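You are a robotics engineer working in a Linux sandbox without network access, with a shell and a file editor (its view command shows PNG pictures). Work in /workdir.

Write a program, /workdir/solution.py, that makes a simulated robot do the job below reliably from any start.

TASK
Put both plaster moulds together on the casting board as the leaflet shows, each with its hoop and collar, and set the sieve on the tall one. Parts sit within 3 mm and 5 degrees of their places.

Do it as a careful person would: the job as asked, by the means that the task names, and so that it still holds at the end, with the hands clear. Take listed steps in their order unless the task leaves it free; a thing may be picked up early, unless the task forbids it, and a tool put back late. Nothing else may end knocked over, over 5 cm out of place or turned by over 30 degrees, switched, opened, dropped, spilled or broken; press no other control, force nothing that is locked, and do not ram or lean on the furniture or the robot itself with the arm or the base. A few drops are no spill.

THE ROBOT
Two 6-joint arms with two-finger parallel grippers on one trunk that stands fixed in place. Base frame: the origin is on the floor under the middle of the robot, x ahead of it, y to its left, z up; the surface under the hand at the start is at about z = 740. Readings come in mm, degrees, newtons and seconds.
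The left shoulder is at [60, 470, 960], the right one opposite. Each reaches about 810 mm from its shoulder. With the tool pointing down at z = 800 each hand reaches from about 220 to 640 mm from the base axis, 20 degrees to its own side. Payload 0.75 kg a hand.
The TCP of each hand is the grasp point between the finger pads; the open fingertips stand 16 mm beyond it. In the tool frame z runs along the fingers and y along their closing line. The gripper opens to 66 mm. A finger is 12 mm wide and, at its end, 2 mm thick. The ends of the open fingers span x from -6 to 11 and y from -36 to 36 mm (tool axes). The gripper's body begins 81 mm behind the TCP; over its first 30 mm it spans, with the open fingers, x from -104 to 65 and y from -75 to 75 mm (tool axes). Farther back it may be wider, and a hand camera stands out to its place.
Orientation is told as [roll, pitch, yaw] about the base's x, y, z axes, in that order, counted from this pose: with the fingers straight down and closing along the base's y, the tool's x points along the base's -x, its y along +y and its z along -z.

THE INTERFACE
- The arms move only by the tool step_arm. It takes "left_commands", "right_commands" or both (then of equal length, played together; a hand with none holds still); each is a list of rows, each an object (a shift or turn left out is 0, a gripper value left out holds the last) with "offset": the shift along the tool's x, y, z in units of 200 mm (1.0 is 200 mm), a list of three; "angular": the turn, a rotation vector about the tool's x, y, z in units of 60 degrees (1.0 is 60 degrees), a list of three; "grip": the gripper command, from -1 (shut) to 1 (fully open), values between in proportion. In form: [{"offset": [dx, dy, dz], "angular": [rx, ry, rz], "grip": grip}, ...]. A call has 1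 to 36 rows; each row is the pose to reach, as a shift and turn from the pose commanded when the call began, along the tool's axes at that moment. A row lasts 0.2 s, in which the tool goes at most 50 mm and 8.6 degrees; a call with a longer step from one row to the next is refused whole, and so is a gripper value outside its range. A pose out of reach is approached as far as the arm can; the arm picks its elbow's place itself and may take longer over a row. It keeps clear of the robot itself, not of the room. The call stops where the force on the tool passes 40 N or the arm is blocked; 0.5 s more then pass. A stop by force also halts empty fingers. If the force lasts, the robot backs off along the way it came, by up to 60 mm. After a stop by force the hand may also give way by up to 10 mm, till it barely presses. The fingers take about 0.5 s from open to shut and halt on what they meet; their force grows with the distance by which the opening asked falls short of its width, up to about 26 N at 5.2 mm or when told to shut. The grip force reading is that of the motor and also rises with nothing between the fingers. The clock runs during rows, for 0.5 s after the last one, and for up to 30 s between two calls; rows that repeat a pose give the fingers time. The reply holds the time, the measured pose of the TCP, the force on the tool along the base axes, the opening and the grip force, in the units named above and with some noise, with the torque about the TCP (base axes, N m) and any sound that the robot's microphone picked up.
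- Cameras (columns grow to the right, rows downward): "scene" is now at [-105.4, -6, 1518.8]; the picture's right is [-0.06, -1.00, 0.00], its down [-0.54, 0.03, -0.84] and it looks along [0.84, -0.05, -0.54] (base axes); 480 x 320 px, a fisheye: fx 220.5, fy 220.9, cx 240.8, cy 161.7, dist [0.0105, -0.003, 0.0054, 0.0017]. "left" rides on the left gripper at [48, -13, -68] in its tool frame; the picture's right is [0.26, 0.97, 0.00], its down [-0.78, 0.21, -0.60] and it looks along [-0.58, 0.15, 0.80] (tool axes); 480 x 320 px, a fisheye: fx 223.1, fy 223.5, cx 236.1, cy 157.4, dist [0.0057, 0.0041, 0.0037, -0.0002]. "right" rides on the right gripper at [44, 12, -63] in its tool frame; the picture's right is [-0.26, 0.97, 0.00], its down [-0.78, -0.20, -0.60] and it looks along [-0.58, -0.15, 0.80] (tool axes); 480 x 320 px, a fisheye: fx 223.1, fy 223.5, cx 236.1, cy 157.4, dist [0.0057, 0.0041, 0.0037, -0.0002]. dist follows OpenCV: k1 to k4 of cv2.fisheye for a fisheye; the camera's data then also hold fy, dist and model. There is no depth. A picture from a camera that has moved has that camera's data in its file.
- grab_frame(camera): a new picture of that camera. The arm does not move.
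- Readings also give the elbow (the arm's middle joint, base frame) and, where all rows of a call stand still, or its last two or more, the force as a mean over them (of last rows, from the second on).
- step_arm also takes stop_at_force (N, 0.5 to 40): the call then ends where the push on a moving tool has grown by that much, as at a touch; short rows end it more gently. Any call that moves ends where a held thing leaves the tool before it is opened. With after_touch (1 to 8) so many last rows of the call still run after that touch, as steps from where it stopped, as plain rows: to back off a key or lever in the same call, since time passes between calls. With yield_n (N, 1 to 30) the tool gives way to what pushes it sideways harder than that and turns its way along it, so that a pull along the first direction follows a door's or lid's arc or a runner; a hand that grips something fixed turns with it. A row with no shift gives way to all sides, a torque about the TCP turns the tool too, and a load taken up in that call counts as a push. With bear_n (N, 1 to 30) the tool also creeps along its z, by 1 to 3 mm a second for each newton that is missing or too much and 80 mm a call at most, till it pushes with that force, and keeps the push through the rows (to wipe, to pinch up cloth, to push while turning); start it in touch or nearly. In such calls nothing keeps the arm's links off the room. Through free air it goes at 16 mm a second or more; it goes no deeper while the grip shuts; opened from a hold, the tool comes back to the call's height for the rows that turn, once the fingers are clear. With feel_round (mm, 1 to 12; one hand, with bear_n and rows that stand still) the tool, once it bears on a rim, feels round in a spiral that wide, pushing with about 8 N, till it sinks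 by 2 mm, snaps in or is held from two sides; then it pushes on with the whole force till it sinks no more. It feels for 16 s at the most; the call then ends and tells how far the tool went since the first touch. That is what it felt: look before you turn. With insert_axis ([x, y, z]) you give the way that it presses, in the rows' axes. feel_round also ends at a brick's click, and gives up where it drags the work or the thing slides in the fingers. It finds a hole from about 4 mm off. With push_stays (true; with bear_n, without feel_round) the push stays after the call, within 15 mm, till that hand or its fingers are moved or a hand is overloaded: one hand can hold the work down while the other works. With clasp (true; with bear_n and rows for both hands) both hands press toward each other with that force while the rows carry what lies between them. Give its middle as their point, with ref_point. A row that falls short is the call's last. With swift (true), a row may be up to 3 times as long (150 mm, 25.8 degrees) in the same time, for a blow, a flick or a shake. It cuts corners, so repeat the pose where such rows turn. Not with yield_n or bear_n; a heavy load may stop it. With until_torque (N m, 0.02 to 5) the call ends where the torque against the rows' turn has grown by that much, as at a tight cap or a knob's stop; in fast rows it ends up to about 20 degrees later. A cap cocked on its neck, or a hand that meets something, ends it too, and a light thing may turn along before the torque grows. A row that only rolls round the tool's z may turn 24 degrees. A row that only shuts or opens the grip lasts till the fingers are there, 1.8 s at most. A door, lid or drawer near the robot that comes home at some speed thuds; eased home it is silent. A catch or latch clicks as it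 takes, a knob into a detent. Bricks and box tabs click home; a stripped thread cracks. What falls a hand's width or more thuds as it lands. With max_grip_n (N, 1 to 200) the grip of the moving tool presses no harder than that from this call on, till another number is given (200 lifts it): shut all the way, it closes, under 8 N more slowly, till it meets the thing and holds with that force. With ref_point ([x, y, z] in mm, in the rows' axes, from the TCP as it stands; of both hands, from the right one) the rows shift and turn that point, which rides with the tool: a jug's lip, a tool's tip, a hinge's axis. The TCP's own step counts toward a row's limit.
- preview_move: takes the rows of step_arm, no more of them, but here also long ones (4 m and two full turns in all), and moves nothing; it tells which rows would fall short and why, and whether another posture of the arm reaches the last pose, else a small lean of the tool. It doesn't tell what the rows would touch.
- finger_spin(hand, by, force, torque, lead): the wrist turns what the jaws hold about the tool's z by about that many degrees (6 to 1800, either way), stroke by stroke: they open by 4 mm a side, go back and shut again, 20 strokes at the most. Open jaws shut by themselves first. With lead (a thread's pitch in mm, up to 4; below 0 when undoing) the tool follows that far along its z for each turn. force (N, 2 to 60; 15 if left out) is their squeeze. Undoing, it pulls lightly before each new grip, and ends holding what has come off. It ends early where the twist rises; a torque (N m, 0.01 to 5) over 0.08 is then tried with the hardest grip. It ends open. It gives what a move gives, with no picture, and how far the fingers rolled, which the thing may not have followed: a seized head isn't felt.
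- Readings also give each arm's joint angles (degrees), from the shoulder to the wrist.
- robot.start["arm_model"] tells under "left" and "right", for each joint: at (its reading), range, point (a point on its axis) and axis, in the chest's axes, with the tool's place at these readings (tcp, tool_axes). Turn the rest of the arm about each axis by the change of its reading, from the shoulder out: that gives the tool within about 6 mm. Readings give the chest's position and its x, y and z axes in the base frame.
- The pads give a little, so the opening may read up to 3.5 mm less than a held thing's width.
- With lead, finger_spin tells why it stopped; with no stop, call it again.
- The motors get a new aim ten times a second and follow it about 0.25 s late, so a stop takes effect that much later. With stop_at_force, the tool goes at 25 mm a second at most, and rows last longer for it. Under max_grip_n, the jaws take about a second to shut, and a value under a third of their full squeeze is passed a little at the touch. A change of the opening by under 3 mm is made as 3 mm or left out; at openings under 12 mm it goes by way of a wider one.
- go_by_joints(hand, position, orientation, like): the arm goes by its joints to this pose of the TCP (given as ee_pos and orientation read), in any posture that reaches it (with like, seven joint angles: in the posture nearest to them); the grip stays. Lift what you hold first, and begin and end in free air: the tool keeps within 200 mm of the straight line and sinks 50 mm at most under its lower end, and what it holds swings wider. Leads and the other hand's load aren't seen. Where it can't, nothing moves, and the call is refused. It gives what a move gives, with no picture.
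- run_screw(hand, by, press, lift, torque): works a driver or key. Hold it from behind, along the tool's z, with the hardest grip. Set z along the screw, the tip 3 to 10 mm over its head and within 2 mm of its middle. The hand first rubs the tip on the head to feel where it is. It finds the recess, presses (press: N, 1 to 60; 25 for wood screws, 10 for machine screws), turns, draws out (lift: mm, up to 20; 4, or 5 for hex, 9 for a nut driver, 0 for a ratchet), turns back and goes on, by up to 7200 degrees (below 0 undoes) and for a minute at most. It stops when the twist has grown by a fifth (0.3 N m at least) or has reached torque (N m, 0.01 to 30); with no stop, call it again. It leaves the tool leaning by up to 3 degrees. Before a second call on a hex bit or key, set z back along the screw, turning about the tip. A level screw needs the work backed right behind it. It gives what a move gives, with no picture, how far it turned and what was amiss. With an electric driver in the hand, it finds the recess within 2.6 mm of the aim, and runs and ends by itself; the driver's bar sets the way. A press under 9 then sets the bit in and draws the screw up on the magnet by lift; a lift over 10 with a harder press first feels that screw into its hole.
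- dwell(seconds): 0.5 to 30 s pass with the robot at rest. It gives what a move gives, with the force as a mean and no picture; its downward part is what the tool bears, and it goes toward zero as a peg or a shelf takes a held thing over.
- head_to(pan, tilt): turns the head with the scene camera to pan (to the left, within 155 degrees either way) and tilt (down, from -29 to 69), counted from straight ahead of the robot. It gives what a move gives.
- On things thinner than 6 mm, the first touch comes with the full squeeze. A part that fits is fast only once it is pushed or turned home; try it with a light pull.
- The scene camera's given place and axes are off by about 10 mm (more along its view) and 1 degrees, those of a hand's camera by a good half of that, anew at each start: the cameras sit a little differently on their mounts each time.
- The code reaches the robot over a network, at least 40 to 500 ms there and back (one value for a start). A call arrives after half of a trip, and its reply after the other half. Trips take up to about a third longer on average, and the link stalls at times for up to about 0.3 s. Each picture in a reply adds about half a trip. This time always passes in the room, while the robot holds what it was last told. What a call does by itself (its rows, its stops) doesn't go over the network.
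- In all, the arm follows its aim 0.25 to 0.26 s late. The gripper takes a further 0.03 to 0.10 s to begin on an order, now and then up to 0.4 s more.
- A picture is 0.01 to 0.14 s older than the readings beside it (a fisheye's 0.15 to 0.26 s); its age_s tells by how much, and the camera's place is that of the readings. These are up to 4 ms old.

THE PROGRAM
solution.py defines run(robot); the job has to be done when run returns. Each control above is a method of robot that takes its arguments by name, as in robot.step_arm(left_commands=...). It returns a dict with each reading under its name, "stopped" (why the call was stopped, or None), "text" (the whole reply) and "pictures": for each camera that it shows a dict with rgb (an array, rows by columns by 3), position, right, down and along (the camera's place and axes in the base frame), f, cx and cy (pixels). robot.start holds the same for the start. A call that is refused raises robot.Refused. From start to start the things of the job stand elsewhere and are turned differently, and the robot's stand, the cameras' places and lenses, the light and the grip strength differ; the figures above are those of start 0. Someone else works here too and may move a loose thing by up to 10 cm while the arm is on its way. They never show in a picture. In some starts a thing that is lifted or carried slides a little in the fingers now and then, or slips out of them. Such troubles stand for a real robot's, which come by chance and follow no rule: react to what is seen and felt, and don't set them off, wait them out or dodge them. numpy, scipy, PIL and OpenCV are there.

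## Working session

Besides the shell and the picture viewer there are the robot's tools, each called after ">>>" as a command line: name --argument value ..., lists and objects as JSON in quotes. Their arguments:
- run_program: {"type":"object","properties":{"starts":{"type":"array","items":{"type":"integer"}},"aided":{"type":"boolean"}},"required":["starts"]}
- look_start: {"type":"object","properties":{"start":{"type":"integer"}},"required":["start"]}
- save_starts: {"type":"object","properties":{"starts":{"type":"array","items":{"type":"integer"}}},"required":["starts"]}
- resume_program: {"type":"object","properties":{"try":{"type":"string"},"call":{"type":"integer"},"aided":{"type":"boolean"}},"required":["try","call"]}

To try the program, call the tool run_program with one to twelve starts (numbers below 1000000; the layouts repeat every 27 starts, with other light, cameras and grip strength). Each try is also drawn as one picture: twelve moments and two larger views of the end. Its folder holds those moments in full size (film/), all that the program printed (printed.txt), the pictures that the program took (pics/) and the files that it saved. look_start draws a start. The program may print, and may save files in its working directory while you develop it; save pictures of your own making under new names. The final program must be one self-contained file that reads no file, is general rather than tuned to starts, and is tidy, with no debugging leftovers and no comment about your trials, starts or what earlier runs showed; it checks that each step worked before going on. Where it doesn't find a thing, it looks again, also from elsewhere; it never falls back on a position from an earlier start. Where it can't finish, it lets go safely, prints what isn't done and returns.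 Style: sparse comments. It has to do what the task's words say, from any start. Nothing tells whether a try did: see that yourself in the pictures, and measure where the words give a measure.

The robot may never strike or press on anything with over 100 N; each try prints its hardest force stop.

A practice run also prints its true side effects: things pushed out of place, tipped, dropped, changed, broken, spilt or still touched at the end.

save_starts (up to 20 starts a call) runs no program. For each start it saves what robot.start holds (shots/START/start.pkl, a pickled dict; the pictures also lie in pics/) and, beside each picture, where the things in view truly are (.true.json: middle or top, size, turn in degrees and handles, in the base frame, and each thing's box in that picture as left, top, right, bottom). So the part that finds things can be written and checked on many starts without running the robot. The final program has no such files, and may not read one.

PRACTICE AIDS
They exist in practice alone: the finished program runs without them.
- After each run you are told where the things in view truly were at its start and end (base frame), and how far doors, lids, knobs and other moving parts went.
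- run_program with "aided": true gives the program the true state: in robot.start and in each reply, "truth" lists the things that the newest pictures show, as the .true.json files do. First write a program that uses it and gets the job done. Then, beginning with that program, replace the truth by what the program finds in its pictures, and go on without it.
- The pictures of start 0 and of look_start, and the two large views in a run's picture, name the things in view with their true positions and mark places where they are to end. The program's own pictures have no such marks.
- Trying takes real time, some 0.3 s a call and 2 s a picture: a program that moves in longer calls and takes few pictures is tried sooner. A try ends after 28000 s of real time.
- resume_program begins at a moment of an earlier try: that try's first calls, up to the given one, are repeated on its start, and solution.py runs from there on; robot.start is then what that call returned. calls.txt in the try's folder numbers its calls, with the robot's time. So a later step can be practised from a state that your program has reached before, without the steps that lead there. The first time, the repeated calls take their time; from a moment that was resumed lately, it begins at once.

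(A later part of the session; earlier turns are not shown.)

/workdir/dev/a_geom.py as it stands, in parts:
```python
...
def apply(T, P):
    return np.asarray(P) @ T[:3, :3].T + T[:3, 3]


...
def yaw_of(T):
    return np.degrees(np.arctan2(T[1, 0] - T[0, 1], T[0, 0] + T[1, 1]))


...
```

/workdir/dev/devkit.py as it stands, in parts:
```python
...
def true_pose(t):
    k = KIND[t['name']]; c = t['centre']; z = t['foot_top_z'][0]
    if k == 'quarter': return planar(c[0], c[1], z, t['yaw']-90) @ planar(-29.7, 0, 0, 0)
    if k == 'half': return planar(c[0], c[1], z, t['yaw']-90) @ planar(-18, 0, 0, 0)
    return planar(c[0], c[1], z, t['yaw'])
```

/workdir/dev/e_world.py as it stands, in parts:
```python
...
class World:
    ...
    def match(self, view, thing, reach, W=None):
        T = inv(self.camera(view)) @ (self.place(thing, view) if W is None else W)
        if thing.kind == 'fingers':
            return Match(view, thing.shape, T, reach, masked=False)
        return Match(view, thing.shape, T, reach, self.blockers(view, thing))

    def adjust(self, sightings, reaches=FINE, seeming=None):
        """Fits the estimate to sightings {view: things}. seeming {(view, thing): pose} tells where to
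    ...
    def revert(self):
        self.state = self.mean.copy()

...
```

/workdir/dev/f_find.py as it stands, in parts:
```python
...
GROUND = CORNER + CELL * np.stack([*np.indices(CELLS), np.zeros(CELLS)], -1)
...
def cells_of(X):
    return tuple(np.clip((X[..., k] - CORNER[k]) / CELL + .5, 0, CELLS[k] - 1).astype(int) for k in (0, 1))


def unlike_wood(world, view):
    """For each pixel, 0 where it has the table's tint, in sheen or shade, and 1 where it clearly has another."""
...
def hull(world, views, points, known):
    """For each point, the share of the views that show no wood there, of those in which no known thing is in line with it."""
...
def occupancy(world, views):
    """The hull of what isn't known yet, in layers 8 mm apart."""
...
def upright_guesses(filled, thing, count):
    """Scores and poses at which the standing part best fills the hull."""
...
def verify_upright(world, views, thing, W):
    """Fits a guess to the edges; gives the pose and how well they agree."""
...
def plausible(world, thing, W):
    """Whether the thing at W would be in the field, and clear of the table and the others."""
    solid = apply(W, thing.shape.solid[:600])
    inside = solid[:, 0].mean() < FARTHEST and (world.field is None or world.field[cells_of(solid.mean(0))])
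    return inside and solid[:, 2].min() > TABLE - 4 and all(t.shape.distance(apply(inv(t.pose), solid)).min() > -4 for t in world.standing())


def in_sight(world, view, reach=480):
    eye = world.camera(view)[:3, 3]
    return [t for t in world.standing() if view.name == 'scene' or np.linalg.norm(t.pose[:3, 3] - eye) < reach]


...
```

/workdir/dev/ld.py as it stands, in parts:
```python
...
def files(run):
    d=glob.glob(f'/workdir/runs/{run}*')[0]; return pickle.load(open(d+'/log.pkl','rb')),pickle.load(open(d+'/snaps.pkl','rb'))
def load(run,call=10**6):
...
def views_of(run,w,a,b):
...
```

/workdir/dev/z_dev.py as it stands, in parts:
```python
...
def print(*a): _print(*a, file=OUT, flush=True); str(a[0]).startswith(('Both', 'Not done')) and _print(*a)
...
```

>>> run_program --starts '[217,218,219,220,221,222,224,225,226,227,229,231]'

```text
start 217: the program ran to its end; ended at 1656 s after 858 calls; force stops 0; side effects: none; picture: runs/030_start217/film.png
truly, at the start (base frame, mm): vase mould foot middle [605.0, 331.0, 756.0], turned -13.0 degrees; vase mould quarter middle [407.0, 127.0, 790.0], turned -32.0 degrees; vase mould quarter middle [468.0, 568.0, 790.0], turned 160.0 degrees; vase mould quarter middle [420.0, 287.0, 790.0], turned 31.0 degrees; vase mould quarter middle [637.0, 96.0, 790.0], turned -126.0 degrees; red hoop middle [625.0, 530.0, 748.0], turned 60.0 degrees; vase mould collar middle [414.0, 430.0, 755.0], turned 66.0 degrees; yellow slip sieve middle [523.0, -384.0, 757.0], turned 118.0 degrees; egg cup mould foot middle [449.0, -216.0, 756.0], turned 45.0 degrees; egg cup mould half middle [428.0, -396.0, 770.0], turned -151.0 degrees; egg cup mould half middle [338.0, -163.0, 770.0], turned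 -78.0 degrees; blue hoop middle [681.0, -356.0, 748.0], turned -78.0 degrees; egg cup mould collar middle [357.0, 40.0, 752.0], turned -154.0 degrees
truly, at the end (base frame, mm): vase mould foot middle [526.0, 120.0, 772.0], turned 0.0 degrees; vase mould quarter middle [526.0, 90.0, 822.0], turned 0.0 degrees; vase mould quarter middle [525.0, 150.0, 822.0], turned 179.0 degrees; vase mould quarter middle [556.0, 120.0, 822.0], turned 90.0 degrees; vase mould quarter middle [495.0, 120.0, 822.0], turned -89.0 degrees; red hoop middle [526.0, 120.0, 838.0], turned -89.0 degrees; vase mould collar middle [524.0, 121.0, 881.0], turned 111.0 degrees; yellow slip sieve middle [524.0, 121.0, 906.0], turned 117.0 degrees; egg cup mould foot middle [526.0, -30.0, 772.0], turned -90.0 degrees; egg cup mould half middle [543.0, -30.0, 802.0], turned 90.0 degrees; egg cup mould half middle [507.0, -31.0, 802.0], turned -90.0 degrees; blue hoop middle [524.0, -30.0, 810.0], turned -90.0 degrees; egg cup mould collar middle [525.0, -31.0, 837.0], turned -169.0 degrees
Both moulds are together, with the sieve on the tall one.

start 218: the program ran to its end; ended at 1377 s after 730 calls; force stops 0; side effects: none; picture: runs/030_start218/film.png
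truly, at the start (base frame, mm): vase mould foot middle [563.0, 298.0, 756.0], turned -23.0 degrees; vase mould quarter middle [373.0, 483.0, 790.0], turned -152.0 degrees; vase mould quarter middle [298.0, 274.0, 790.0], turned -121.0 degrees; vase mould quarter middle [363.0, 74.0, 790.0], turned -158.0 degrees; vase mould quarter middle [288.0, 178.0, 790.0], turned -75.0 degrees; red hoop middle [595.0, 476.0, 748.0], turned -47.0 degrees; vase mould collar middle [404.0, 314.0, 755.0], turned -170.0 degrees; yellow slip sieve middle [610.0, -147.0, 757.0], turned -45.0 degrees; egg cup mould foot middle [573.0, -283.0, 756.0], turned 164.0 degrees; egg cup mould half middle [578.0, 86.0, 770.0], turned -61.0 degrees; egg cup mould half middle [292.0, -366.0, 770.0], turned -17.0 degrees; blue hoop middle [572.0, -451.0, 748.0], turned 75.0 degrees; egg cup mould collar middle [353.0, -201.0, 752.0], turned -27.0 degrees; leaflet middle [774.0, -28.0, 873.0], turned -90.0 degrees
truly, at the end (base frame, mm): vase mould foot middle [476.0, 120.0, 772.0], turned 0.0 degrees; vase mould quarter middle [476.0, 150.0, 822.0], turned -180.0 degrees; vase mould quarter middle [446.0, 119.0, 822.0], turned -90.0 degrees; vase mould quarter middle [507.0, 121.0, 822.0], turned 90.0 degrees; vase mould quarter middle [476.0, 90.0, 822.0], turned 1.0 degrees; red hoop middle [476.0, 119.0, 838.0], turned -90.0 degrees; vase mould collar middle [475.0, 120.0, 880.0], turned 177.0 degrees; yellow slip sieve middle [475.0, 120.0, 906.0], turned 92.0 degrees; egg cup mould foot middle [476.0, -30.0, 772.0], turned -90.0 degrees; egg cup mould half middle [458.0, -31.0, 802.0], turned -91.0 degrees; blue hoop middle [476.0, -31.0, 810.0], turned 89.0 degrees; egg cup mould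 collar middle [477.0, -30.0, 837.0], turned 47.0 degrees
Both moulds are together, with the sieve on the tall one.

start 219: the program ran to its end; ended at 1255 s after 692 calls; force stops 0; side effects: none; picture: runs/030_start219/film.png
truly, at the start (base frame, mm): vase mould foot middle [566.0, 210.0, 756.0], turned -97.0 degrees; vase mould quarter middle [305.0, 254.0, 790.0], turned 161.0 degrees; vase mould quarter middle [360.0, 359.0, 790.0], turned -105.0 degrees; vase mould quarter middle [300.0, -28.0, 790.0], turned -26.0 degrees; vase mould quarter middle [381.0, 96.0, 790.0], turned -92.0 degrees; red hoop middle [656.0, 412.0, 748.0], turned 43.0 degrees; vase mould collar middle [426.0, 242.0, 755.0], turned 170.0 degrees; yellow slip sieve middle [383.0, -322.0, 757.0], turned -141.0 degrees; egg cup mould foot middle [522.0, -288.0, 756.0], turned -147.0 degrees; egg cup mould half middle [305.0, -251.0, 770.0], turned -90.0 degrees; egg cup mould half middle [300.0, -440.0, 770.0], turned 148.0 degrees; blue hoop middle [525.0, -479.0, 748.0], turned 3.0 degrees; egg cup mould collar middle [649.0, -458.0, 752.0], turned -172.0 degrees; leaflet middle [766.0, -120.0, 873.0], turned -86.0 degrees
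truly, at the end (base frame, mm): vase mould foot middle [474.0, 20.0, 772.0], turned -90.0 degrees; vase mould quarter middle [474.0, 50.0, 822.0], turned 179.0 degrees; vase mould quarter middle [505.0, 21.0, 822.0], turned 90.0 degrees; vase mould quarter middle [475.0, -10.0, 822.0], turned 0.0 degrees; vase mould quarter middle [444.0, 20.0, 822.0], turned -89.0 degrees; red hoop middle [474.0, 21.0, 838.0], turned -90.0 degrees; vase mould collar middle [475.0, 19.0, 880.0], turned -129.0 degrees; yellow slip sieve middle [475.0, 20.0, 906.0], turned 159.0 degrees; egg cup mould foot middle [476.0, -130.0, 772.0], turned -90.0 degrees; egg cup mould half middle [458.0, -130.0, 802.0], turned -90.0 degrees; egg cup mould half middle [494.0, -129.0, 802.0], turned 90.0 degrees; blue hoop middle [476.0, -129.0, 810.0], turned -91.0 degrees; egg cup mould collar middle [476.0, -130.0, 837.0], turned -125.0 degrees
Both moulds are together, with the sieve on the tall one.

start 220: the program ran to its end; ended at 1401 s after 749 calls; force stops 0; side effects: none; picture: runs/030_start220/film.png
truly, at the start (base frame, mm): vase mould foot middle [611.0, 233.0, 756.0], turned 171.0 degrees; vase mould quarter middle [469.0, 411.0, 790.0], turned 135.0 degrees; vase mould quarter middle [377.0, 430.0, 790.0], turned 152.0 degrees; vase mould quarter middle [370.0, -161.0, 790.0], turned 86.0 degrees; vase mould quarter middle [376.0, 37.0, 790.0], turned -26.0 degrees; red hoop middle [635.0, 430.0, 748.0], turned -46.0 degrees; vase mould collar middle [418.0, 204.0, 755.0], turned 70.0 degrees; yellow slip sieve middle [364.0, -440.0, 757.0], turned -148.0 degrees; egg cup mould foot middle [619.0, -332.0, 756.0], turned -70.0 degrees; egg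 cup mould half middle [437.0, -286.0, 770.0], turned -47.0 degrees; egg cup mould half middle [335.0, -263.0, 770.0], turned 92.0 degrees; blue hoop middle [680.0, -497.0, 748.0], turned -159.0 degrees; egg cup mould collar middle [508.0, -377.0, 752.0], turned 169.0 degrees
truly, at the end (base frame, mm): vase mould foot middle [525.0, 20.0, 772.0], turned 180.0 degrees; vase mould quarter middle [525.0, -10.0, 822.0], turned 1.0 degrees; vase mould quarter middle [526.0, 50.0, 822.0], turned 179.0 degrees; vase mould quarter middle [556.0, 20.0, 822.0], turned 90.0 degrees; vase mould quarter middle [495.0, 20.0, 822.0], turned -91.0 degrees; red hoop middle [526.0, 20.0, 838.0], turned -90.0 degrees; vase mould collar middle [524.0, 20.0, 880.0], turned 115.0 degrees; yellow slip sieve middle [523.0, 20.0, 906.0], turned -13.0 degrees; egg cup mould foot middle [524.0, -130.0, 772.0], turned -90.0 degrees; egg cup mould half middle [506.0, -129.0, 802.0], turned -91.0 degrees; blue hoop middle [523.0, -129.0, 810.0], turned -90.0 degrees; egg cup mould collar middle [524.0, -129.0, 837.0], turned -160.0 degrees
Both moulds are together, with the sieve on the tall one.

start 221: the program ran to its end; ended at 1336 s after 795 calls; force stops 0; side effects: none; picture: runs/030_start221/film.png
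truly, at the start (base frame, mm): vase mould foot middle [648.0, 292.0, 756.0], turned -69.0 degrees; vase mould quarter middle [494.0, 474.0, 790.0], turned -107.0 degrees; vase mould quarter middle [484.0, 227.0, 790.0], turned 89.0 degrees; vase mould quarter middle [430.0, 94.0, 790.0], turned -62.0 degrees; vase mould quarter middle [399.0, 231.0, 790.0], turned -58.0 degrees; red hoop middle [622.0, 511.0, 748.0], turned -129.0 degrees; vase mould collar middle [442.0, 341.0, 755.0], turned -24.0 degrees; yellow slip sieve middle [437.0, -429.0, 757.0], turned 145.0 degrees; egg cup mould foot middle [666.0, -240.0, 756.0], turned -161.0 degrees; egg cup mould half middle [427.0, -42.0, 770.0], turned -95.0 degrees; egg cup mould half middle [459.0, -329.0, 770.0], turned 143.0 degrees; blue hoop middle [675.0, -409.0, 748.0], turned -60.0 degrees; egg cup mould collar middle [462.0, -226.0, 752.0], turned 138.0 degrees
truly, at the end (base frame, mm): vase mould foot middle [576.0, 70.0, 772.0], turned -90.0 degrees; vase mould quarter middle [546.0, 69.0, 822.0], turned -90.0 degrees; vase mould quarter middle [576.0, 40.0, 822.0], turned 0.0 degrees; vase mould quarter middle [576.0, 99.0, 822.0], turned -180.0 degrees; red hoop middle [575.0, 69.0, 838.0], turned 90.0 degrees; vase mould collar middle [575.0, 70.0, 880.0], turned 17.0 degrees; yellow slip sieve middle [575.0, 70.0, 906.0], turned 85.0 degrees; egg cup mould foot middle [574.0, -81.0, 772.0], turned -90.0 degrees; egg cup mould half middle [557.0, -81.0, 802.0], turned -90.0 degrees; egg cup mould half middle [592.0, -81.0, 802.0], turned 90.0 degrees; blue hoop middle [576.0, -81.0, 810.0], turned 90.0 degrees; egg cup mould collar middle [574.0, -81.0, 837.0], turned -146.0 degrees
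Both moulds are together, with the sieve on the tall one.

start 222: the program ran to its end; ended at 1477 s after 749 calls; force stops 0; side effects: none; picture: runs/030_start222/film.png
truly, at the start (base frame, mm): vase mould foot middle [649.0, 299.0, 756.0], turned -92.0 degrees; vase mould quarter middle [441.0, 329.0, 790.0], turned 150.0 degrees; vase mould quarter middle [346.0, 415.0, 790.0], turned 112.0 degrees; vase mould quarter middle [346.0, 320.0, 790.0], turned -72.0 degrees; vase mould quarter middle [362.0, 68.0, 790.0], turned -42.0 degrees; red hoop middle [539.0, 531.0, 748.0], turned -21.0 degrees; vase mould collar middle [351.0, 205.0, 755.0], turned -81.0 degrees; yellow slip sieve middle [394.0, -369.0, 757.0], turned 80.0 degrees; egg cup mould foot middle [572.0, -267.0, 756.0], turned -164.0 degrees; egg cup mould half middle [362.0, -86.0, 770.0], turned -85.0 degrees; egg cup mould half middle [389.0, -220.0, 770.0], turned -94.0 degrees; blue hoop middle [648.0, -401.0, 748.0], turned 179.0 degrees; egg cup mould collar middle [622.0, -161.0, 752.0], turned 88.0 degrees; leaflet middle [770.0, -4.0, 873.0], turned -91.0 degrees
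truly, at the end (base frame, mm): vase mould foot middle [476.0, 70.0, 772.0], turned 180.0 degrees; vase mould quarter middle [506.0, 69.0, 822.0], turned 90.0 degrees; vase mould quarter middle [476.0, 39.0, 822.0], turned 1.0 degrees; vase mould quarter middle [445.0, 69.0, 822.0], turned -90.0 degrees; vase mould quarter middle [476.0, 99.0, 822.0], turned 180.0 degrees; red hoop middle [476.0, 69.0, 838.0], turned -89.0 degrees; vase mould collar middle [475.0, 68.0, 880.0], turned -53.0 degrees; yellow slip sieve middle [474.0, 68.0, 906.0], turned -160.0 degrees; egg cup mould foot middle [475.0, -81.0, 772.0], turned -90.0 degrees; egg cup mould half middle [456.0, -82.0, 802.0], turned -89.0 degrees; egg cup mould half middle [493.0, -81.0, 802.0], turned 91.0 degrees; blue hoop middle [475.0, -82.0, 810.0], turned 90.0 degrees; egg cup mould collar middle [474.0, -81.0, 837.0], turned 87.0 degrees
Both moulds are together, with the sieve on the tall one.

start 224: the program ran to its end; ended at 1247 s after 717 calls; force stops 0; side effects: none; picture: runs/030_start224/film.png
truly, at the start (base frame, mm): vase mould foot middle [664.0, 308.0, 756.0], turned 156.0 degrees; vase mould quarter middle [530.0, 444.0, 790.0], turned 176.0 degrees; vase mould quarter middle [455.0, 503.0, 790.0], turned 9.0 degrees; vase mould quarter middle [432.0, 330.0, 790.0], turned -87.0 degrees; vase mould quarter middle [431.0, 15.0, 790.0], turned -172.0 degrees; red hoop middle [721.0, 482.0, 748.0], turned 159.0 degrees; vase mould collar middle [519.0, 289.0, 755.0], turned -179.0 degrees; yellow slip sieve middle [515.0, -200.0, 757.0], turned -55.0 degrees; egg cup mould foot middle [645.0, -201.0, 756.0], turned -138.0 degrees; egg cup mould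 half middle [416.0, -131.0, 770.0], turned 4.0 degrees; egg cup mould half middle [515.0, -292.0, 770.0], turned 168.0 degrees; blue hoop middle [512.0, -460.0, 748.0], turned -51.0 degrees; egg cup mould collar middle [675.0, -344.0, 752.0], turned 82.0 degrees
truly, at the end (base frame, mm): vase mould foot middle [576.0, 120.0, 772.0], turned -180.0 degrees; vase mould quarter middle [546.0, 119.0, 822.0], turned -89.0 degrees; vase mould quarter middle [577.0, 89.0, 822.0], turned 1.0 degrees; vase mould quarter middle [606.0, 120.0, 822.0], turned 90.0 degrees; vase mould quarter middle [575.0, 149.0, 822.0], turned 180.0 degrees; red hoop middle [576.0, 119.0, 838.0], turned 90.0 degrees; vase mould collar middle [575.0, 120.0, 880.0], turned 121.0 degrees; yellow slip sieve middle [574.0, 119.0, 906.0], turned -39.0 degrees; egg cup mould foot middle [575.0, -30.0, 772.0], turned -90.0 degrees; egg cup mould half middle [558.0, -30.0, 802.0], turned -90.0 degrees; blue hoop middle [576.0, -30.0, 810.0], turned 91.0 degrees; egg cup mould collar middle [575.0, -31.0, 837.0], turned 128.0 degrees
Both moulds are together, with the sieve on the tall one.

start 225: the program ran to its end; ended at 1632 s after 885 calls; force stops 0; side effects: none; picture: runs/030_start225/film.png
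truly, at the start (base frame, mm): vase mould foot middle [561.0, 273.0, 756.0], turned -7.0 degrees; vase mould quarter middle [432.0, 293.0, 790.0], turned 86.0 degrees; vase mould quarter middle [444.0, 532.0, 790.0], turned 39.0 degrees; vase mould quarter middle [354.0, 91.0, 790.0], turned 157.0 degrees; vase mould quarter middle [322.0, 190.0, 790.0], turned 62.0 degrees; red hoop middle [630.0, 418.0, 748.0], turned -3.0 degrees; vase mould collar middle [353.0, 407.0, 755.0], turned 104.0 degrees; yellow slip sieve middle [351.0, -329.0, 757.0], turned 178.0 degrees; egg cup mould foot middle [542.0, -223.0, 756.0], turned 136.0 degrees; egg cup mould half middle [614.0, 148.0, 770.0], turned 47.0 degrees; egg cup mould half middle [303.0, -37.0, 770.0], turned -74.0 degrees; blue hoop middle [697.0, -376.0, 748.0], turned -112.0 degrees; egg cup mould collar middle [339.0, -199.0, 752.0], turned -82.0 degrees
truly, at the end (base frame, mm): vase mould foot middle [476.0, 120.0, 772.0], turned 0.0 degrees; vase mould quarter middle [506.0, 119.0, 822.0], turned 90.0 degrees; vase mould quarter middle [476.0, 90.0, 822.0], turned 0.0 degrees; vase mould quarter middle [446.0, 120.0, 822.0], turned -89.0 degrees; vase mould quarter middle [475.0, 149.0, 822.0], turned 179.0 degrees; red hoop middle [475.0, 120.0, 838.0], turned 90.0 degrees; vase mould collar middle [474.0, 120.0, 880.0], turned 107.0 degrees; yellow slip sieve middle [474.0, 121.0, 906.0], turned 14.0 degrees; egg cup mould foot middle [476.0, -30.0, 772.0], turned 90.0 degrees; egg cup mould half middle [457.0, -31.0, 802.0], turned -90.0 degrees; egg cup mould half middle [493.0, -30.0, 802.0], turned 91.0 degrees; blue hoop middle [475.0, -31.0, 810.0], turned -89.0 degrees; egg cup mould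 collar middle [475.0, -32.0, 837.0], turned 9.0 degrees
Both moulds are together, with the sieve on the tall one.

start 226: the program ran to its end; ended at 1388 s after 778 calls; force stops 0; side effects: none; picture: runs/030_start226/film.png
truly, at the start (base frame, mm): vase mould foot middle [582.0, 241.0, 756.0], turned 2.0 degrees; vase mould quarter middle [424.0, 393.0, 790.0], turned -41.0 degrees; vase mould quarter middle [400.0, 232.0, 790.0], turned -87.0 degrees; vase mould quarter middle [370.0, 80.0, 790.0], turned -126.0 degrees; vase mould quarter middle [319.0, -111.0, 790.0], turned 67.0 degrees; red hoop middle [491.0, 531.0, 748.0], turned -6.0 degrees; vase mould collar middle [305.0, 486.0, 755.0], turned -93.0 degrees; yellow slip sieve middle [491.0, -388.0, 757.0], turned -3.0 degrees; egg cup mould foot middle [341.0, -253.0, 756.0], turned 62.0 degrees; egg cup mould half middle [491.0, -273.0, 770.0], turned -137.0 degrees; egg cup mould half middle [295.0, -407.0, 770.0], turned -36.0 degrees; blue hoop middle [508.0, -496.0, 748.0], turned 15.0 degrees; egg cup mould collar middle [602.0, -101.0, 752.0], turned -116.0 degrees
truly, at the end (base frame, mm): vase mould foot middle [475.0, 70.0, 772.0], turned 0.0 degrees; vase mould quarter middle [475.0, 99.0, 822.0], turned -180.0 degrees; vase mould quarter middle [445.0, 69.0, 822.0], turned -90.0 degrees; vase mould quarter middle [474.0, 39.0, 822.0], turned 0.0 degrees; vase mould quarter middle [505.0, 70.0, 822.0], turned 90.0 degrees; red hoop middle [475.0, 69.0, 838.0], turned 90.0 degrees; vase mould collar middle [474.0, 68.0, 880.0], turned 118.0 degrees; yellow slip sieve middle [473.0, 69.0, 906.0], turned 97.0 degrees; egg cup mould foot middle [474.0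, -81.0, 772.0], turned 90.0 degrees; egg cup mould half middle [493.0, -81.0, 802.0], turned 90.0 degrees; egg cup mould half middle [457.0, -81.0, 802.0], turned -90.0 degrees; blue hoop middle [476.0, -81.0, 810.0], turned -90.0 degrees; egg cup mould collar middle [475.0, -80.0, 837.0], turned -86.0 degrees
Both moulds are together, with the sieve on the tall one.

start 227: the program ran to its end; ended at 2244 s after 943 calls; force stops 0; side effects: none; picture: runs/030_start227/film.png
truly, at the start (base frame, mm): vase mould foot middle [598.0, 266.0, 756.0], turned -39.0 degrees; vase mould quarter middle [453.0, 447.0, 790.0], turned -109.0 degrees; vase mould quarter middle [362.0, 444.0, 790.0], turned 136.0 degrees; vase mould quarter middle [426.0, 122.0, 790.0], turned -106.0 degrees; vase mould quarter middle [320.0, 164.0, 790.0], turned 105.0 degrees; red hoop middle [718.0, 493.0, 748.0], turned -122.0 degrees; vase mould collar middle [419.0, 259.0, 755.0], turned 73.0 degrees; yellow slip sieve middle [459.0, -424.0, 757.0], turned 180.0 degrees; egg cup mould foot middle [533.0, -263.0, 756.0], turned -45.0 degrees; egg cup mould half middle [371.0, 11.0, 770.0], turned -12.0 degrees; egg cup mould half middle [647.0, -127.0, 770.0], turned 39.0 degrees; blue hoop middle [703.0, -420.0, 748.0], turned 35.0 degrees; egg cup mould collar middle [345.0, -328.0, 752.0], turned -114.0 degrees
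truly, at the end (base frame, mm): vase mould foot middle [525.0, 70.0, 772.0], turned -90.0 degrees; vase mould quarter middle [555.0, 71.0, 822.0], turned 90.0 degrees; vase mould quarter middle [525.0, 40.0, 822.0], turned 1.0 degrees; vase mould quarter middle [495.0, 70.0, 822.0], turned -89.0 degrees; vase mould quarter middle [524.0, 100.0, 822.0], turned -180.0 degrees; red hoop middle [718.0, 493.0, 748.0], turned -122.0 degrees; vase mould collar middle [419.0, 259.0, 755.0], turned 73.0 degrees; yellow slip sieve middle [459.0, -424.0, 757.0], turned 180.0 degrees; egg cup mould foot middle [524.0, -81.0, 772.0], turned -90.0 degrees; egg cup mould half middle [543.0, -81.0, 802.0], turned 90.0 degrees; egg cup mould half middle [507.0, -81.0, 802.0], turned -90.0 degrees; blue hoop middle [526.0, -81.0, 810.0], turned 90.0 degrees; egg cup mould collar middle [345.0, -328.0, 752.0], turned -114.0 degrees
Not done: red hoop, egg cup collar, vase collar, sieve

start 229: the program ran to its end; ended at 2163 s after 1037 calls; force stops 0; side effects: none; picture: runs/030_start229/film.png
truly, at the start (base frame, mm): vase mould foot middle [604.0, 265.0, 756.0], turned -94.0 degrees; vase mould quarter middle [445.0, 407.0, 790.0], turned 88.0 degrees; vase mould quarter middle [488.0, 488.0, 790.0], turned 15.0 degrees; vase mould quarter middle [359.0, 196.0, 790.0], turned -97.0 degrees; vase mould quarter middle [321.0, -67.0, 790.0], turned -27.0 degrees; red hoop middle [709.0, 426.0, 748.0], turned 150.0 degrees; vase mould collar middle [465.0, 255.0, 755.0], turned -99.0 degrees; yellow slip sieve middle [341.0, -327.0, 757.0], turned -8.0 degrees; egg cup mould foot middle [700.0, -291.0, 756.0], turned 19.0 degrees; egg cup mould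 half middle [513.0, -323.0, 770.0], turned 22.0 degrees; egg cup mould half middle [394.0, -196.0, 770.0], turned 81.0 degrees; blue hoop middle [633.0, -497.0, 748.0], turned -120.0 degrees; egg cup mould collar middle [489.0, -219.0, 752.0], turned 111.0 degrees
truly, at the end (base frame, mm): vase mould foot middle [525.0, 70.0, 772.0], turned -90.0 degrees; vase mould quarter middle [525.0, 99.0, 822.0], turned 179.0 degrees; vase mould quarter middle [494.0, 70.0, 822.0], turned -90.0 degrees; vase mould quarter middle [524.0, 40.0, 822.0], turned 0.0 degrees; red hoop middle [525.0, 70.0, 838.0], turned 91.0 degrees; vase mould collar middle [524.0, 70.0, 880.0], turned -54.0 degrees; yellow slip sieve middle [525.0, 70.0, 906.0], turned -39.0 degrees; egg cup mould foot middle [525.0, -80.0, 772.0], turned 89.0 degrees; egg cup mould half middle [543.0, -80.0, 802.0], turned 90.0 degrees; egg cup mould half middle [506.0, -80.0, 802.0], turned -91.0 degrees; blue hoop middle [524.0, -80.0, 810.0], turned -90.0 degrees; egg cup mould collar middle [525.0, -80.0, 837.0], turned 155.0 degrees
Both moulds are together, with the sieve on the tall one.

start 231: the program ran to its end; ended at 1688 s after 826 calls; force stops 0; side effects: none; picture: runs/030_start231/film.png
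truly, at the start (base frame, mm): vase mould foot middle [625.0, 248.0, 756.0], turned -84.0 degrees; vase mould quarter middle [388.0, 471.0, 790.0], turned -173.0 degrees; vase mould quarter middle [428.0, 348.0, 790.0], turned 112.0 degrees; vase mould quarter middle [374.0, 252.0, 790.0], turned -80.0 degrees; vase mould quarter middle [313.0, 281.0, 790.0], turned -84.0 degrees; red hoop middle [615.0, 453.0, 748.0], turned -128.0 degrees; vase mould collar middle [466.0, 247.0, 755.0], turned -84.0 degrees; yellow slip sieve middle [483.0, -417.0, 757.0], turned -15.0 degrees; egg cup mould foot middle [656.0, -207.0, 756.0], turned -157.0 degrees; egg cup mould half middle [373.0, 47.0, 770.0], turned 129.0 degrees; egg cup mould half middle [487.0, -248.0, 770.0], turned 9.0 degrees; blue hoop middle [647.0, -358.0, 748.0], turned 159.0 degrees; egg cup mould collar middle [378.0, -100.0, 752.0], turned 3.0 degrees
truly, at the end (base frame, mm): vase mould foot middle [525.0, 70.0, 772.0], turned -90.0 degrees; vase mould quarter middle [525.0, 100.0, 822.0], turned 180.0 degrees; vase mould quarter middle [556.0, 70.0, 822.0], turned 89.0 degrees; vase mould quarter middle [526.0, 40.0, 822.0], turned 0.0 degrees; vase mould quarter middle [494.0, 69.0, 822.0], turned -89.0 degrees; red hoop middle [525.0, 69.0, 838.0], turned 89.0 degrees; vase mould collar middle [524.0, 71.0, 880.0], turned -39.0 degrees; yellow slip sieve middle [523.0, 70.0, 906.0], turned -60.0 degrees; egg cup mould foot middle [526.0, -79.0, 772.0], turned -90.0 degrees; egg cup mould half middle [544.0, -79.0, 802.0], turned 92.0 degrees; egg cup mould half middle [508.0, -80.0, 802.0], turned -90.0 degrees; blue hoop middle [525.0, -80.0, 810.0], turned 90.0 degrees; egg cup mould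 collar middle [527.0, -80.0, 837.0], turned -56.0 degrees
Both moulds are together, with the sieve on the tall one.
```

```bash
cd /workdir/dev; python3 summ.py 030
```

```text
== 030_start217
 |61:quL40c_ |96:vfL15 |139:efR0_ |178:efR25 |224:haR25 |275:haR25 |319:quL20 |364:quL15 |411:quL5? Iqu0.0 |471:quL10 |515:bhR25_ E[-3.4, 3.1, -1.1, 0.5, -0.1, -0.1] tiltNone |554:bhR25? Ibh0.42 |608:rhL10 |651:ecR25 |697:vcL15 |747:siR5_ |785:siL15 Ibh0.57,ec0.28 Irh0.32,si0.35 <<Both moulds are together, with the sieve on the tall one.>> END 1655s real 1452
== 030_start218
 |61:vfL5 |104:efR15 |142:haR20 |187:haL25 |238:quL10 |283:quL5 |330:quL5 |379:quL0 |429:bhR10 |469:rhL5 |515:ecR20 |568:vcL0 |615:siR30_ |654:siL10 Ibh0.74,ec0.62 Irh0.66,si0.32 <<Both moulds are together, with the sieve on the tall one.>> END 1377s real 1312
== 030_start219
 |61:vfL20 |99:efR5 |142:haR10 |191:haR0 |236:quL25 |288:quR25 |337:quL20 |381:quL15 |424:bhR0 |471:rhL15 |517:ecR10 |563:vcL20 |622:siR30 Ibh0.48,ec0.37 Irh0.37,si0.37 <<Both moulds are together, with the sieve on the tall one.>> END 1255s real 1184
== 030_start220
 |61:vfL30 |109:efR15 |161:haR10 |205:haR5 |254:quL40 |301:quL35 |357:quL25 |403:quL5_ |441:quL25 |487:bhR15 |532:rhL15? Irh0.45 |585:ecR10 |630:vcL30 |676:siR35 Ibh0.63,ec0.27 Irh0.34,si0.47 <<Both moulds are together, with the sieve on the tall one.>> END 1400s real 1314
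== 030_start221
 |61:vfL30 |106:efR25 |154:haR25 |206:haR20 |252:quL40 |300:quL30 |348:quL35 |396:quL5_ |442:quL30 |492:bhR25 |539:rhL30 |593:ecR25 |646:vcL30 |692:siR10_ E[-0.9, 1.3, -0.1, 0.3, 3.3, -0.1] tiltNone |730:siL30 Ibh0.56,ec0.37 Irh0.52,si0.4 <<Both moulds are together, with the sieve on the tall one.>> END 1336s real 1309
== 030_start222
 |61:vfL20 |111:efR10 |153:haR10 x |218:haR5 |263:quL15 |306:quL20 |357:quL5 |401:quL5 |450:bhR25_ |488:bhR5? Ibh0.77 |543:rhL5 |592:ecR35 |634:vcL10 |679:siR40 Ibh0.66,ec0.53 Irh0.5,si0.59 <<Both moulds are together, with the sieve on the tall one.>> END 1477s real 1342
== 030_start224
 |61:vfL20 |109:efR35 |156:haR35 |195:haR30 |238:quL30 |284:quL20 |333:quL15? E[-0.5, 2.4, 4.0, 1.2, -1.1, 1.4] tiltNone Iqu0.0 |393:quL20 |442:bhR40 |487:rhL20 |530:ecR35 |571:vcL20 |616:siR10_ |654:siL25 Ibh0.72,ec0.51 Irh0.79,si0.29 <<Both moulds are together, with the sieve on the tall one.>> END 1247s real 1233
== 030_start225
 |61:vfL5 |114:efR15 |164:haR20 |215:haL25_ |259:haR15? E[-0.2, 2.3, 4.0, 1.8, -0.0, 0.0] tiltNone Iha0.0 |313:quL10 |360:quL10 |403:quL5 x |470:quL5 |520:bhR25_ |562:bhR10 |605:rhL20_ |643:rhL5 |685:ecR20 |733:vcL5? Ivc0.72 |784:siR10_ |824:siL10 Ibh0.23,ec0.59 Irh0.44,si0.41 <<Both moulds are together, with the sieve on the tall one.>> END 1632s real 1457
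== 030_start226
 |61:vfL15 |109:efR5 |160:haR10 |202:haR15 LOSThalf <<the half is not where it was>> SEARCH[(half,(([301.,-460.,771.]),0))] |272:haR10? Iha0.0 |330:quL25 |379:quL15 |432:quL5 |476:quL5 |523:bhR5 |566:rhL5 |611:ecR30 |664:vcL15 |703:siR40 Ibh0.35,ec0.24 Irh0.22,si0.52 <<Both moulds are together, with the sieve on the tall one.>> END 1388s real 1365
== 030_start227
 SEARCH[(rhoop,False)] |118:vfL20 |163:efR15 |207:haR20 |254:haR30_ |294:haR15 |344:quL25 |399:quL25 |449:quL20 |499:quL15 |547:bhR15 LOSTbhoop <<the bhoop is not where it was>> SEARCH[(bhoop,(([642.,-469.,747.]),0)),(rhoop,False)] |617:bhR10 <<found no way to bring the red hoop>> SEARCH[(rhoop,False)] <<found no way to bring the red hoop>> SEARCH[(rhoop,False)] <<found no way to bring the red hoop>> SEARCH[(rhoop,False)] <<found no way to bring the red hoop>> SEARCH[(rhoop,False)] <<found no way to bring the red hoop>> SEARCH[(rhoop,False)] <<found no way to bring the red hoop>> <<Not done: red hoop, egg cup collar, vase collar, sieve>> END 2244s real 1759
== 030_start229
 |61:vfL20 |111:efR30 |152:haR15 |197:haR15 |245:quL30 |290:quL25 |339:quL15 |393:quL10 step_arm stopped in row 8 (left hand): the held thing left the tool; the command <<the left arm was stopped (stopped in row 8 (left hand): the held thing left the tool; the >> SEARCH[(quarter,(([476.,410.,757.]),91))] |467:quL60c_ |513:quL15 step_arm stopped in row 17 (left hand): the held thing left the tool; the comman <<the left arm was stopped (stopped in row 17 (left hand): the held thing left the tool; the>> Iqu0.0,qu0.0,qu0.0 SEARCH[(quarter,(([546.,246.,756.]),80))] |599:quL50c LOSTquarter <<the quarter is not where it was>> SEARCH[(quarter,(([548.,250.,757.]),90))] |667:quL50c_ |710:quL15 |757:bhR15 |805:rhL20 |850:ecR20 |897:vcL20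 |937:siR10_ |978:siL25 Ibh0.23,ec0.36 Irh0.2,si0.15 <<Both moulds are together, with the sieve on the tall one.>> END 2163s real 1738
== 030_start231
 |61:vfL20 |108:efR25 |164:haR20 |209:haR15 |257:quL30 |305:quL25 |352:quL15 |401:quL15 |453:bhR15 x <<the bhoop has pushed another part aside>>_ Iha0.0,ha0.0 |533:bhR30 |576:rhL15 |625:ecR20? Iec0.64 |678:vcL20 |720:siR10_ |762:siL20 Ibh0.19,ec0.69 Irh0.28,si0.35 <<Both moulds are together, with the sieve on the tall one.>> END 1687s real 1452
```

View /workdir/runs/030_start227/film.png

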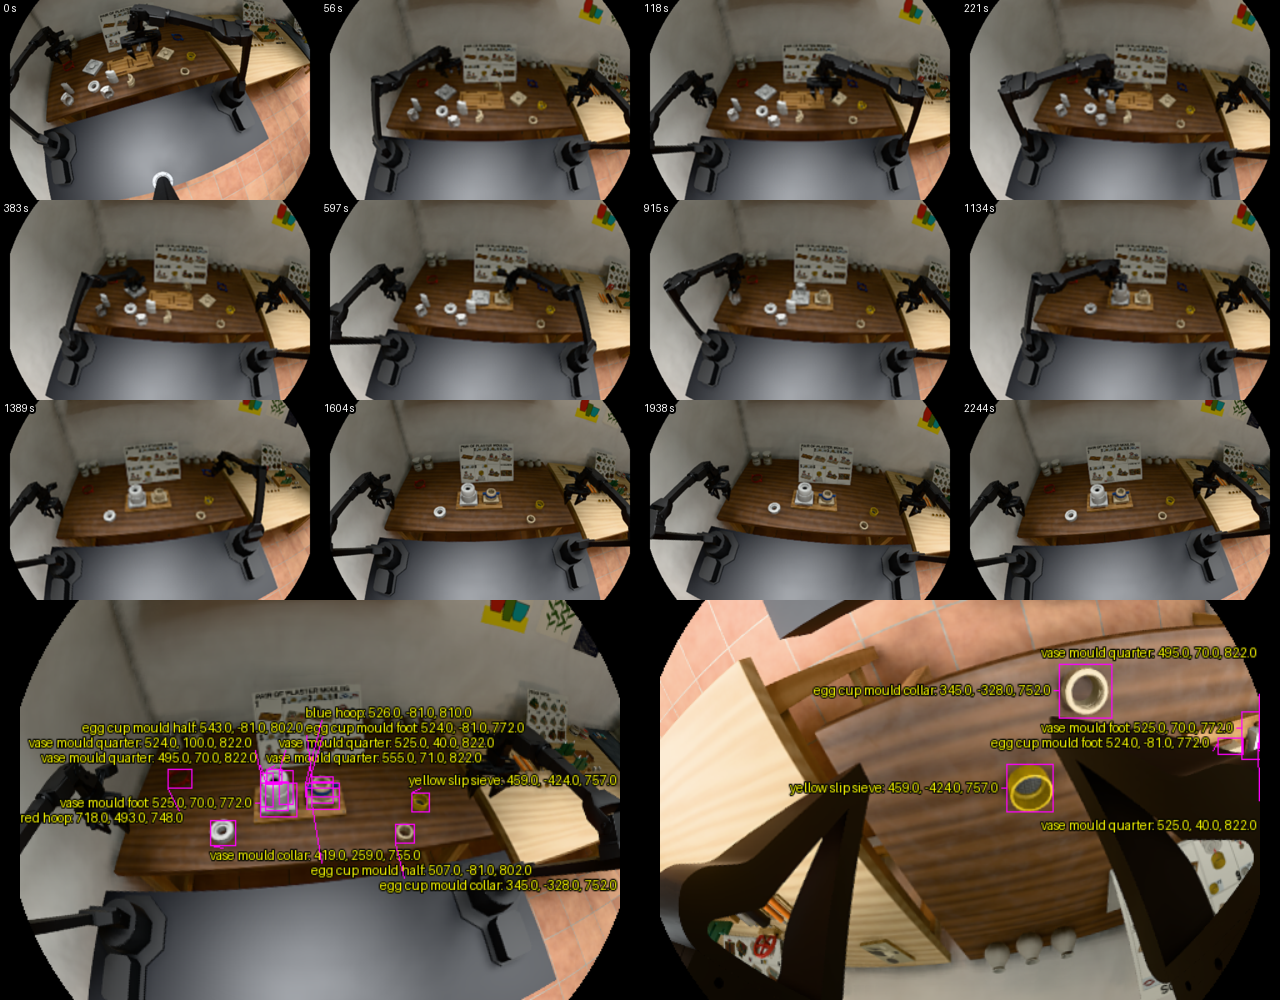

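```bash
cd /workdir/dev; export OMP_NUM_THREADS=1 OPENBLAS_NUM_THREADS=1; cat > t65.py <<'E'
from ld import *
import f_find
run=sys.argv[1]; a=int(sys.argv[2]); x=dict(name='red hoop',centre=[718,493,748],yaw=-122,foot_top_z=[740,755])
L,S=files(run); w,places,s,k=load(run,a); V=views_of(run,w,0,k)[-17:]
w.field=None
w.adjust({v:in_sight(w,v) for v in V}); w.revert(); miss=[t for t in w.parts if not t.known]; print(k,[t.kind for t in miss])
for t in miss:
    filled=occupancy(w,V)
    for score,W in upright_guesses(filled,t,15):
        W2,a=verify_upright(w,V,t,W); print('up',round(float(score),2),apply(W,t.shape.middle),round(yaw_of(W)),'->',apply(W2,t.shape.middle),round(yaw_of(W2)),round(a,2))
    W=true_pose(x); print(x['centre'],x['yaw'])
    W2,a=verify_upright(w,V,t,W); print('true',apply(W2,t.shape.middle),round(yaw_of(W2)),a, plausible(w,t,W2))
    ims=[]
    for v in sorted(V, key=lambda view: -w.match(view, t, 2, W2).seen)[:7]:
        m=w.match(v,t,2,W2); uv=m.spots-m.offsets[:,None]*m.normals; c=np.clip(uv.mean(0).astype(int),[50,50],[430,270]); print(v.name,round(m.agreed),round(m.seen))
        raw=cv2.resize(v.rgb[c[1]-50:c[1]+50,c[0]-50:c[0]+50].astype(np.uint8),None,fx=2.5,fy=2.5,interpolation=cv2.INTER_CUBIC); im=raw.copy()
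        for u in (uv-c+50.5)*2.5: cv2.circle(im,tuple(u.astype(int).tolist()),1,(0,255,0),-1)
        ul=cv2.resize((255*unlike_wood(w,v)[c[1]-50:c[1]+50,c[0]-50:c[0]+50]).astype(np.uint8),None,fx=2.5,fy=2.5)
        ims.append(np.vstack([raw,im,np.dstack([ul]*3)]))
    cv2.imwrite('/workdir/tmp/a.png',np.hstack(ims)[...,::-1])
    known=[t for t in w.parts if t.known]
    h=hull(w,V,GROUND[:,:,None]+[(0,0,10),(0,0,30)],known).max(2); low=(h>.6)&(GROUND[...,0]<840); d=ndimage.distance_transform_edt(low)
    im=np.dstack([h*255,(low&(d<22))*255,filled[...,1]*255]).astype(np.uint8); cv2.circle(im,tuple(int(c) for c in cells_of(W[:3,3]))[::-1],20,(255,255,255))
    cv2.imwrite('/workdir/tmp/b.png',cv2.resize(im[::-1,::-1],None,fx=3,fy=3,interpolation=cv2.INTER_NEAREST))
E
time python3 t65.py 030_start227 61
```

```text
61 ['rhoop']
up 0.51 [720.  496.  747.6] 45 -> [718.2 490.1 747.6] 58 0.36
up 0.38 [456.  696.  747.6] 0 -> [443.9 722.8 747.6] 9 0.2
up 0.35 [544.  752.  747.6] 75 -> [549.4 723.4 747.5] 147 0.18
up 0.35 [704.  724.  747.6] 165 -> [680.7 735.  747.5] -179 0.16
up 0.35 [288.  692.  747.6] 0 -> [315.4 705.6 747.6] 64 0.13
up 0.35 [208.  656.  747.6] 165 -> [177.7 644.7 747.5] -107 0.12
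up 0.34 [804.  100.  747.6] 30 -> [783.5  70.  747.7] 100 0.23
up 0.33 [316.  744.  747.6] 15 -> [346.1 719.8 747.6] 35 0.16
up 0.33 [820.  736.  747.6] 60 -> [836.4 706.3 747.6] -178 0.21
up 0.33 [ 820.  -236.   747.6] 60 -> [ 824.7 -231.2  747.6] 68 0.29
up 0.32 [784.  724.  747.6] 165 -> [807.7 704.9 747.6] -23 0.16
up 0.32 [820.  -36.  747.6] 60 -> [835.3 -30.8 747.6] 109 0.22
up 0.32 [ 820.  -140.   747.6] 60 -> [ 816.2 -137.8  747.6] 99 0.26
up 0.32 [820.   24.  747.6] 60 -> [786.2  55.5 747.5] 61 0.25
up 0.32 [416.  728.  747.6] 75 -> [442.7 722.7 747.6] -172 0.2
[718, 493, 748] -122
true [718.8 489.9 747.5] -123 0.3563729988194475 True
left 63 186
left 45 124
left 46 110
right 31 89
right 22 68
left 19 56
scene 14 55
real	0m13.110s
user	0m12.683s
sys	0m0.312s
```

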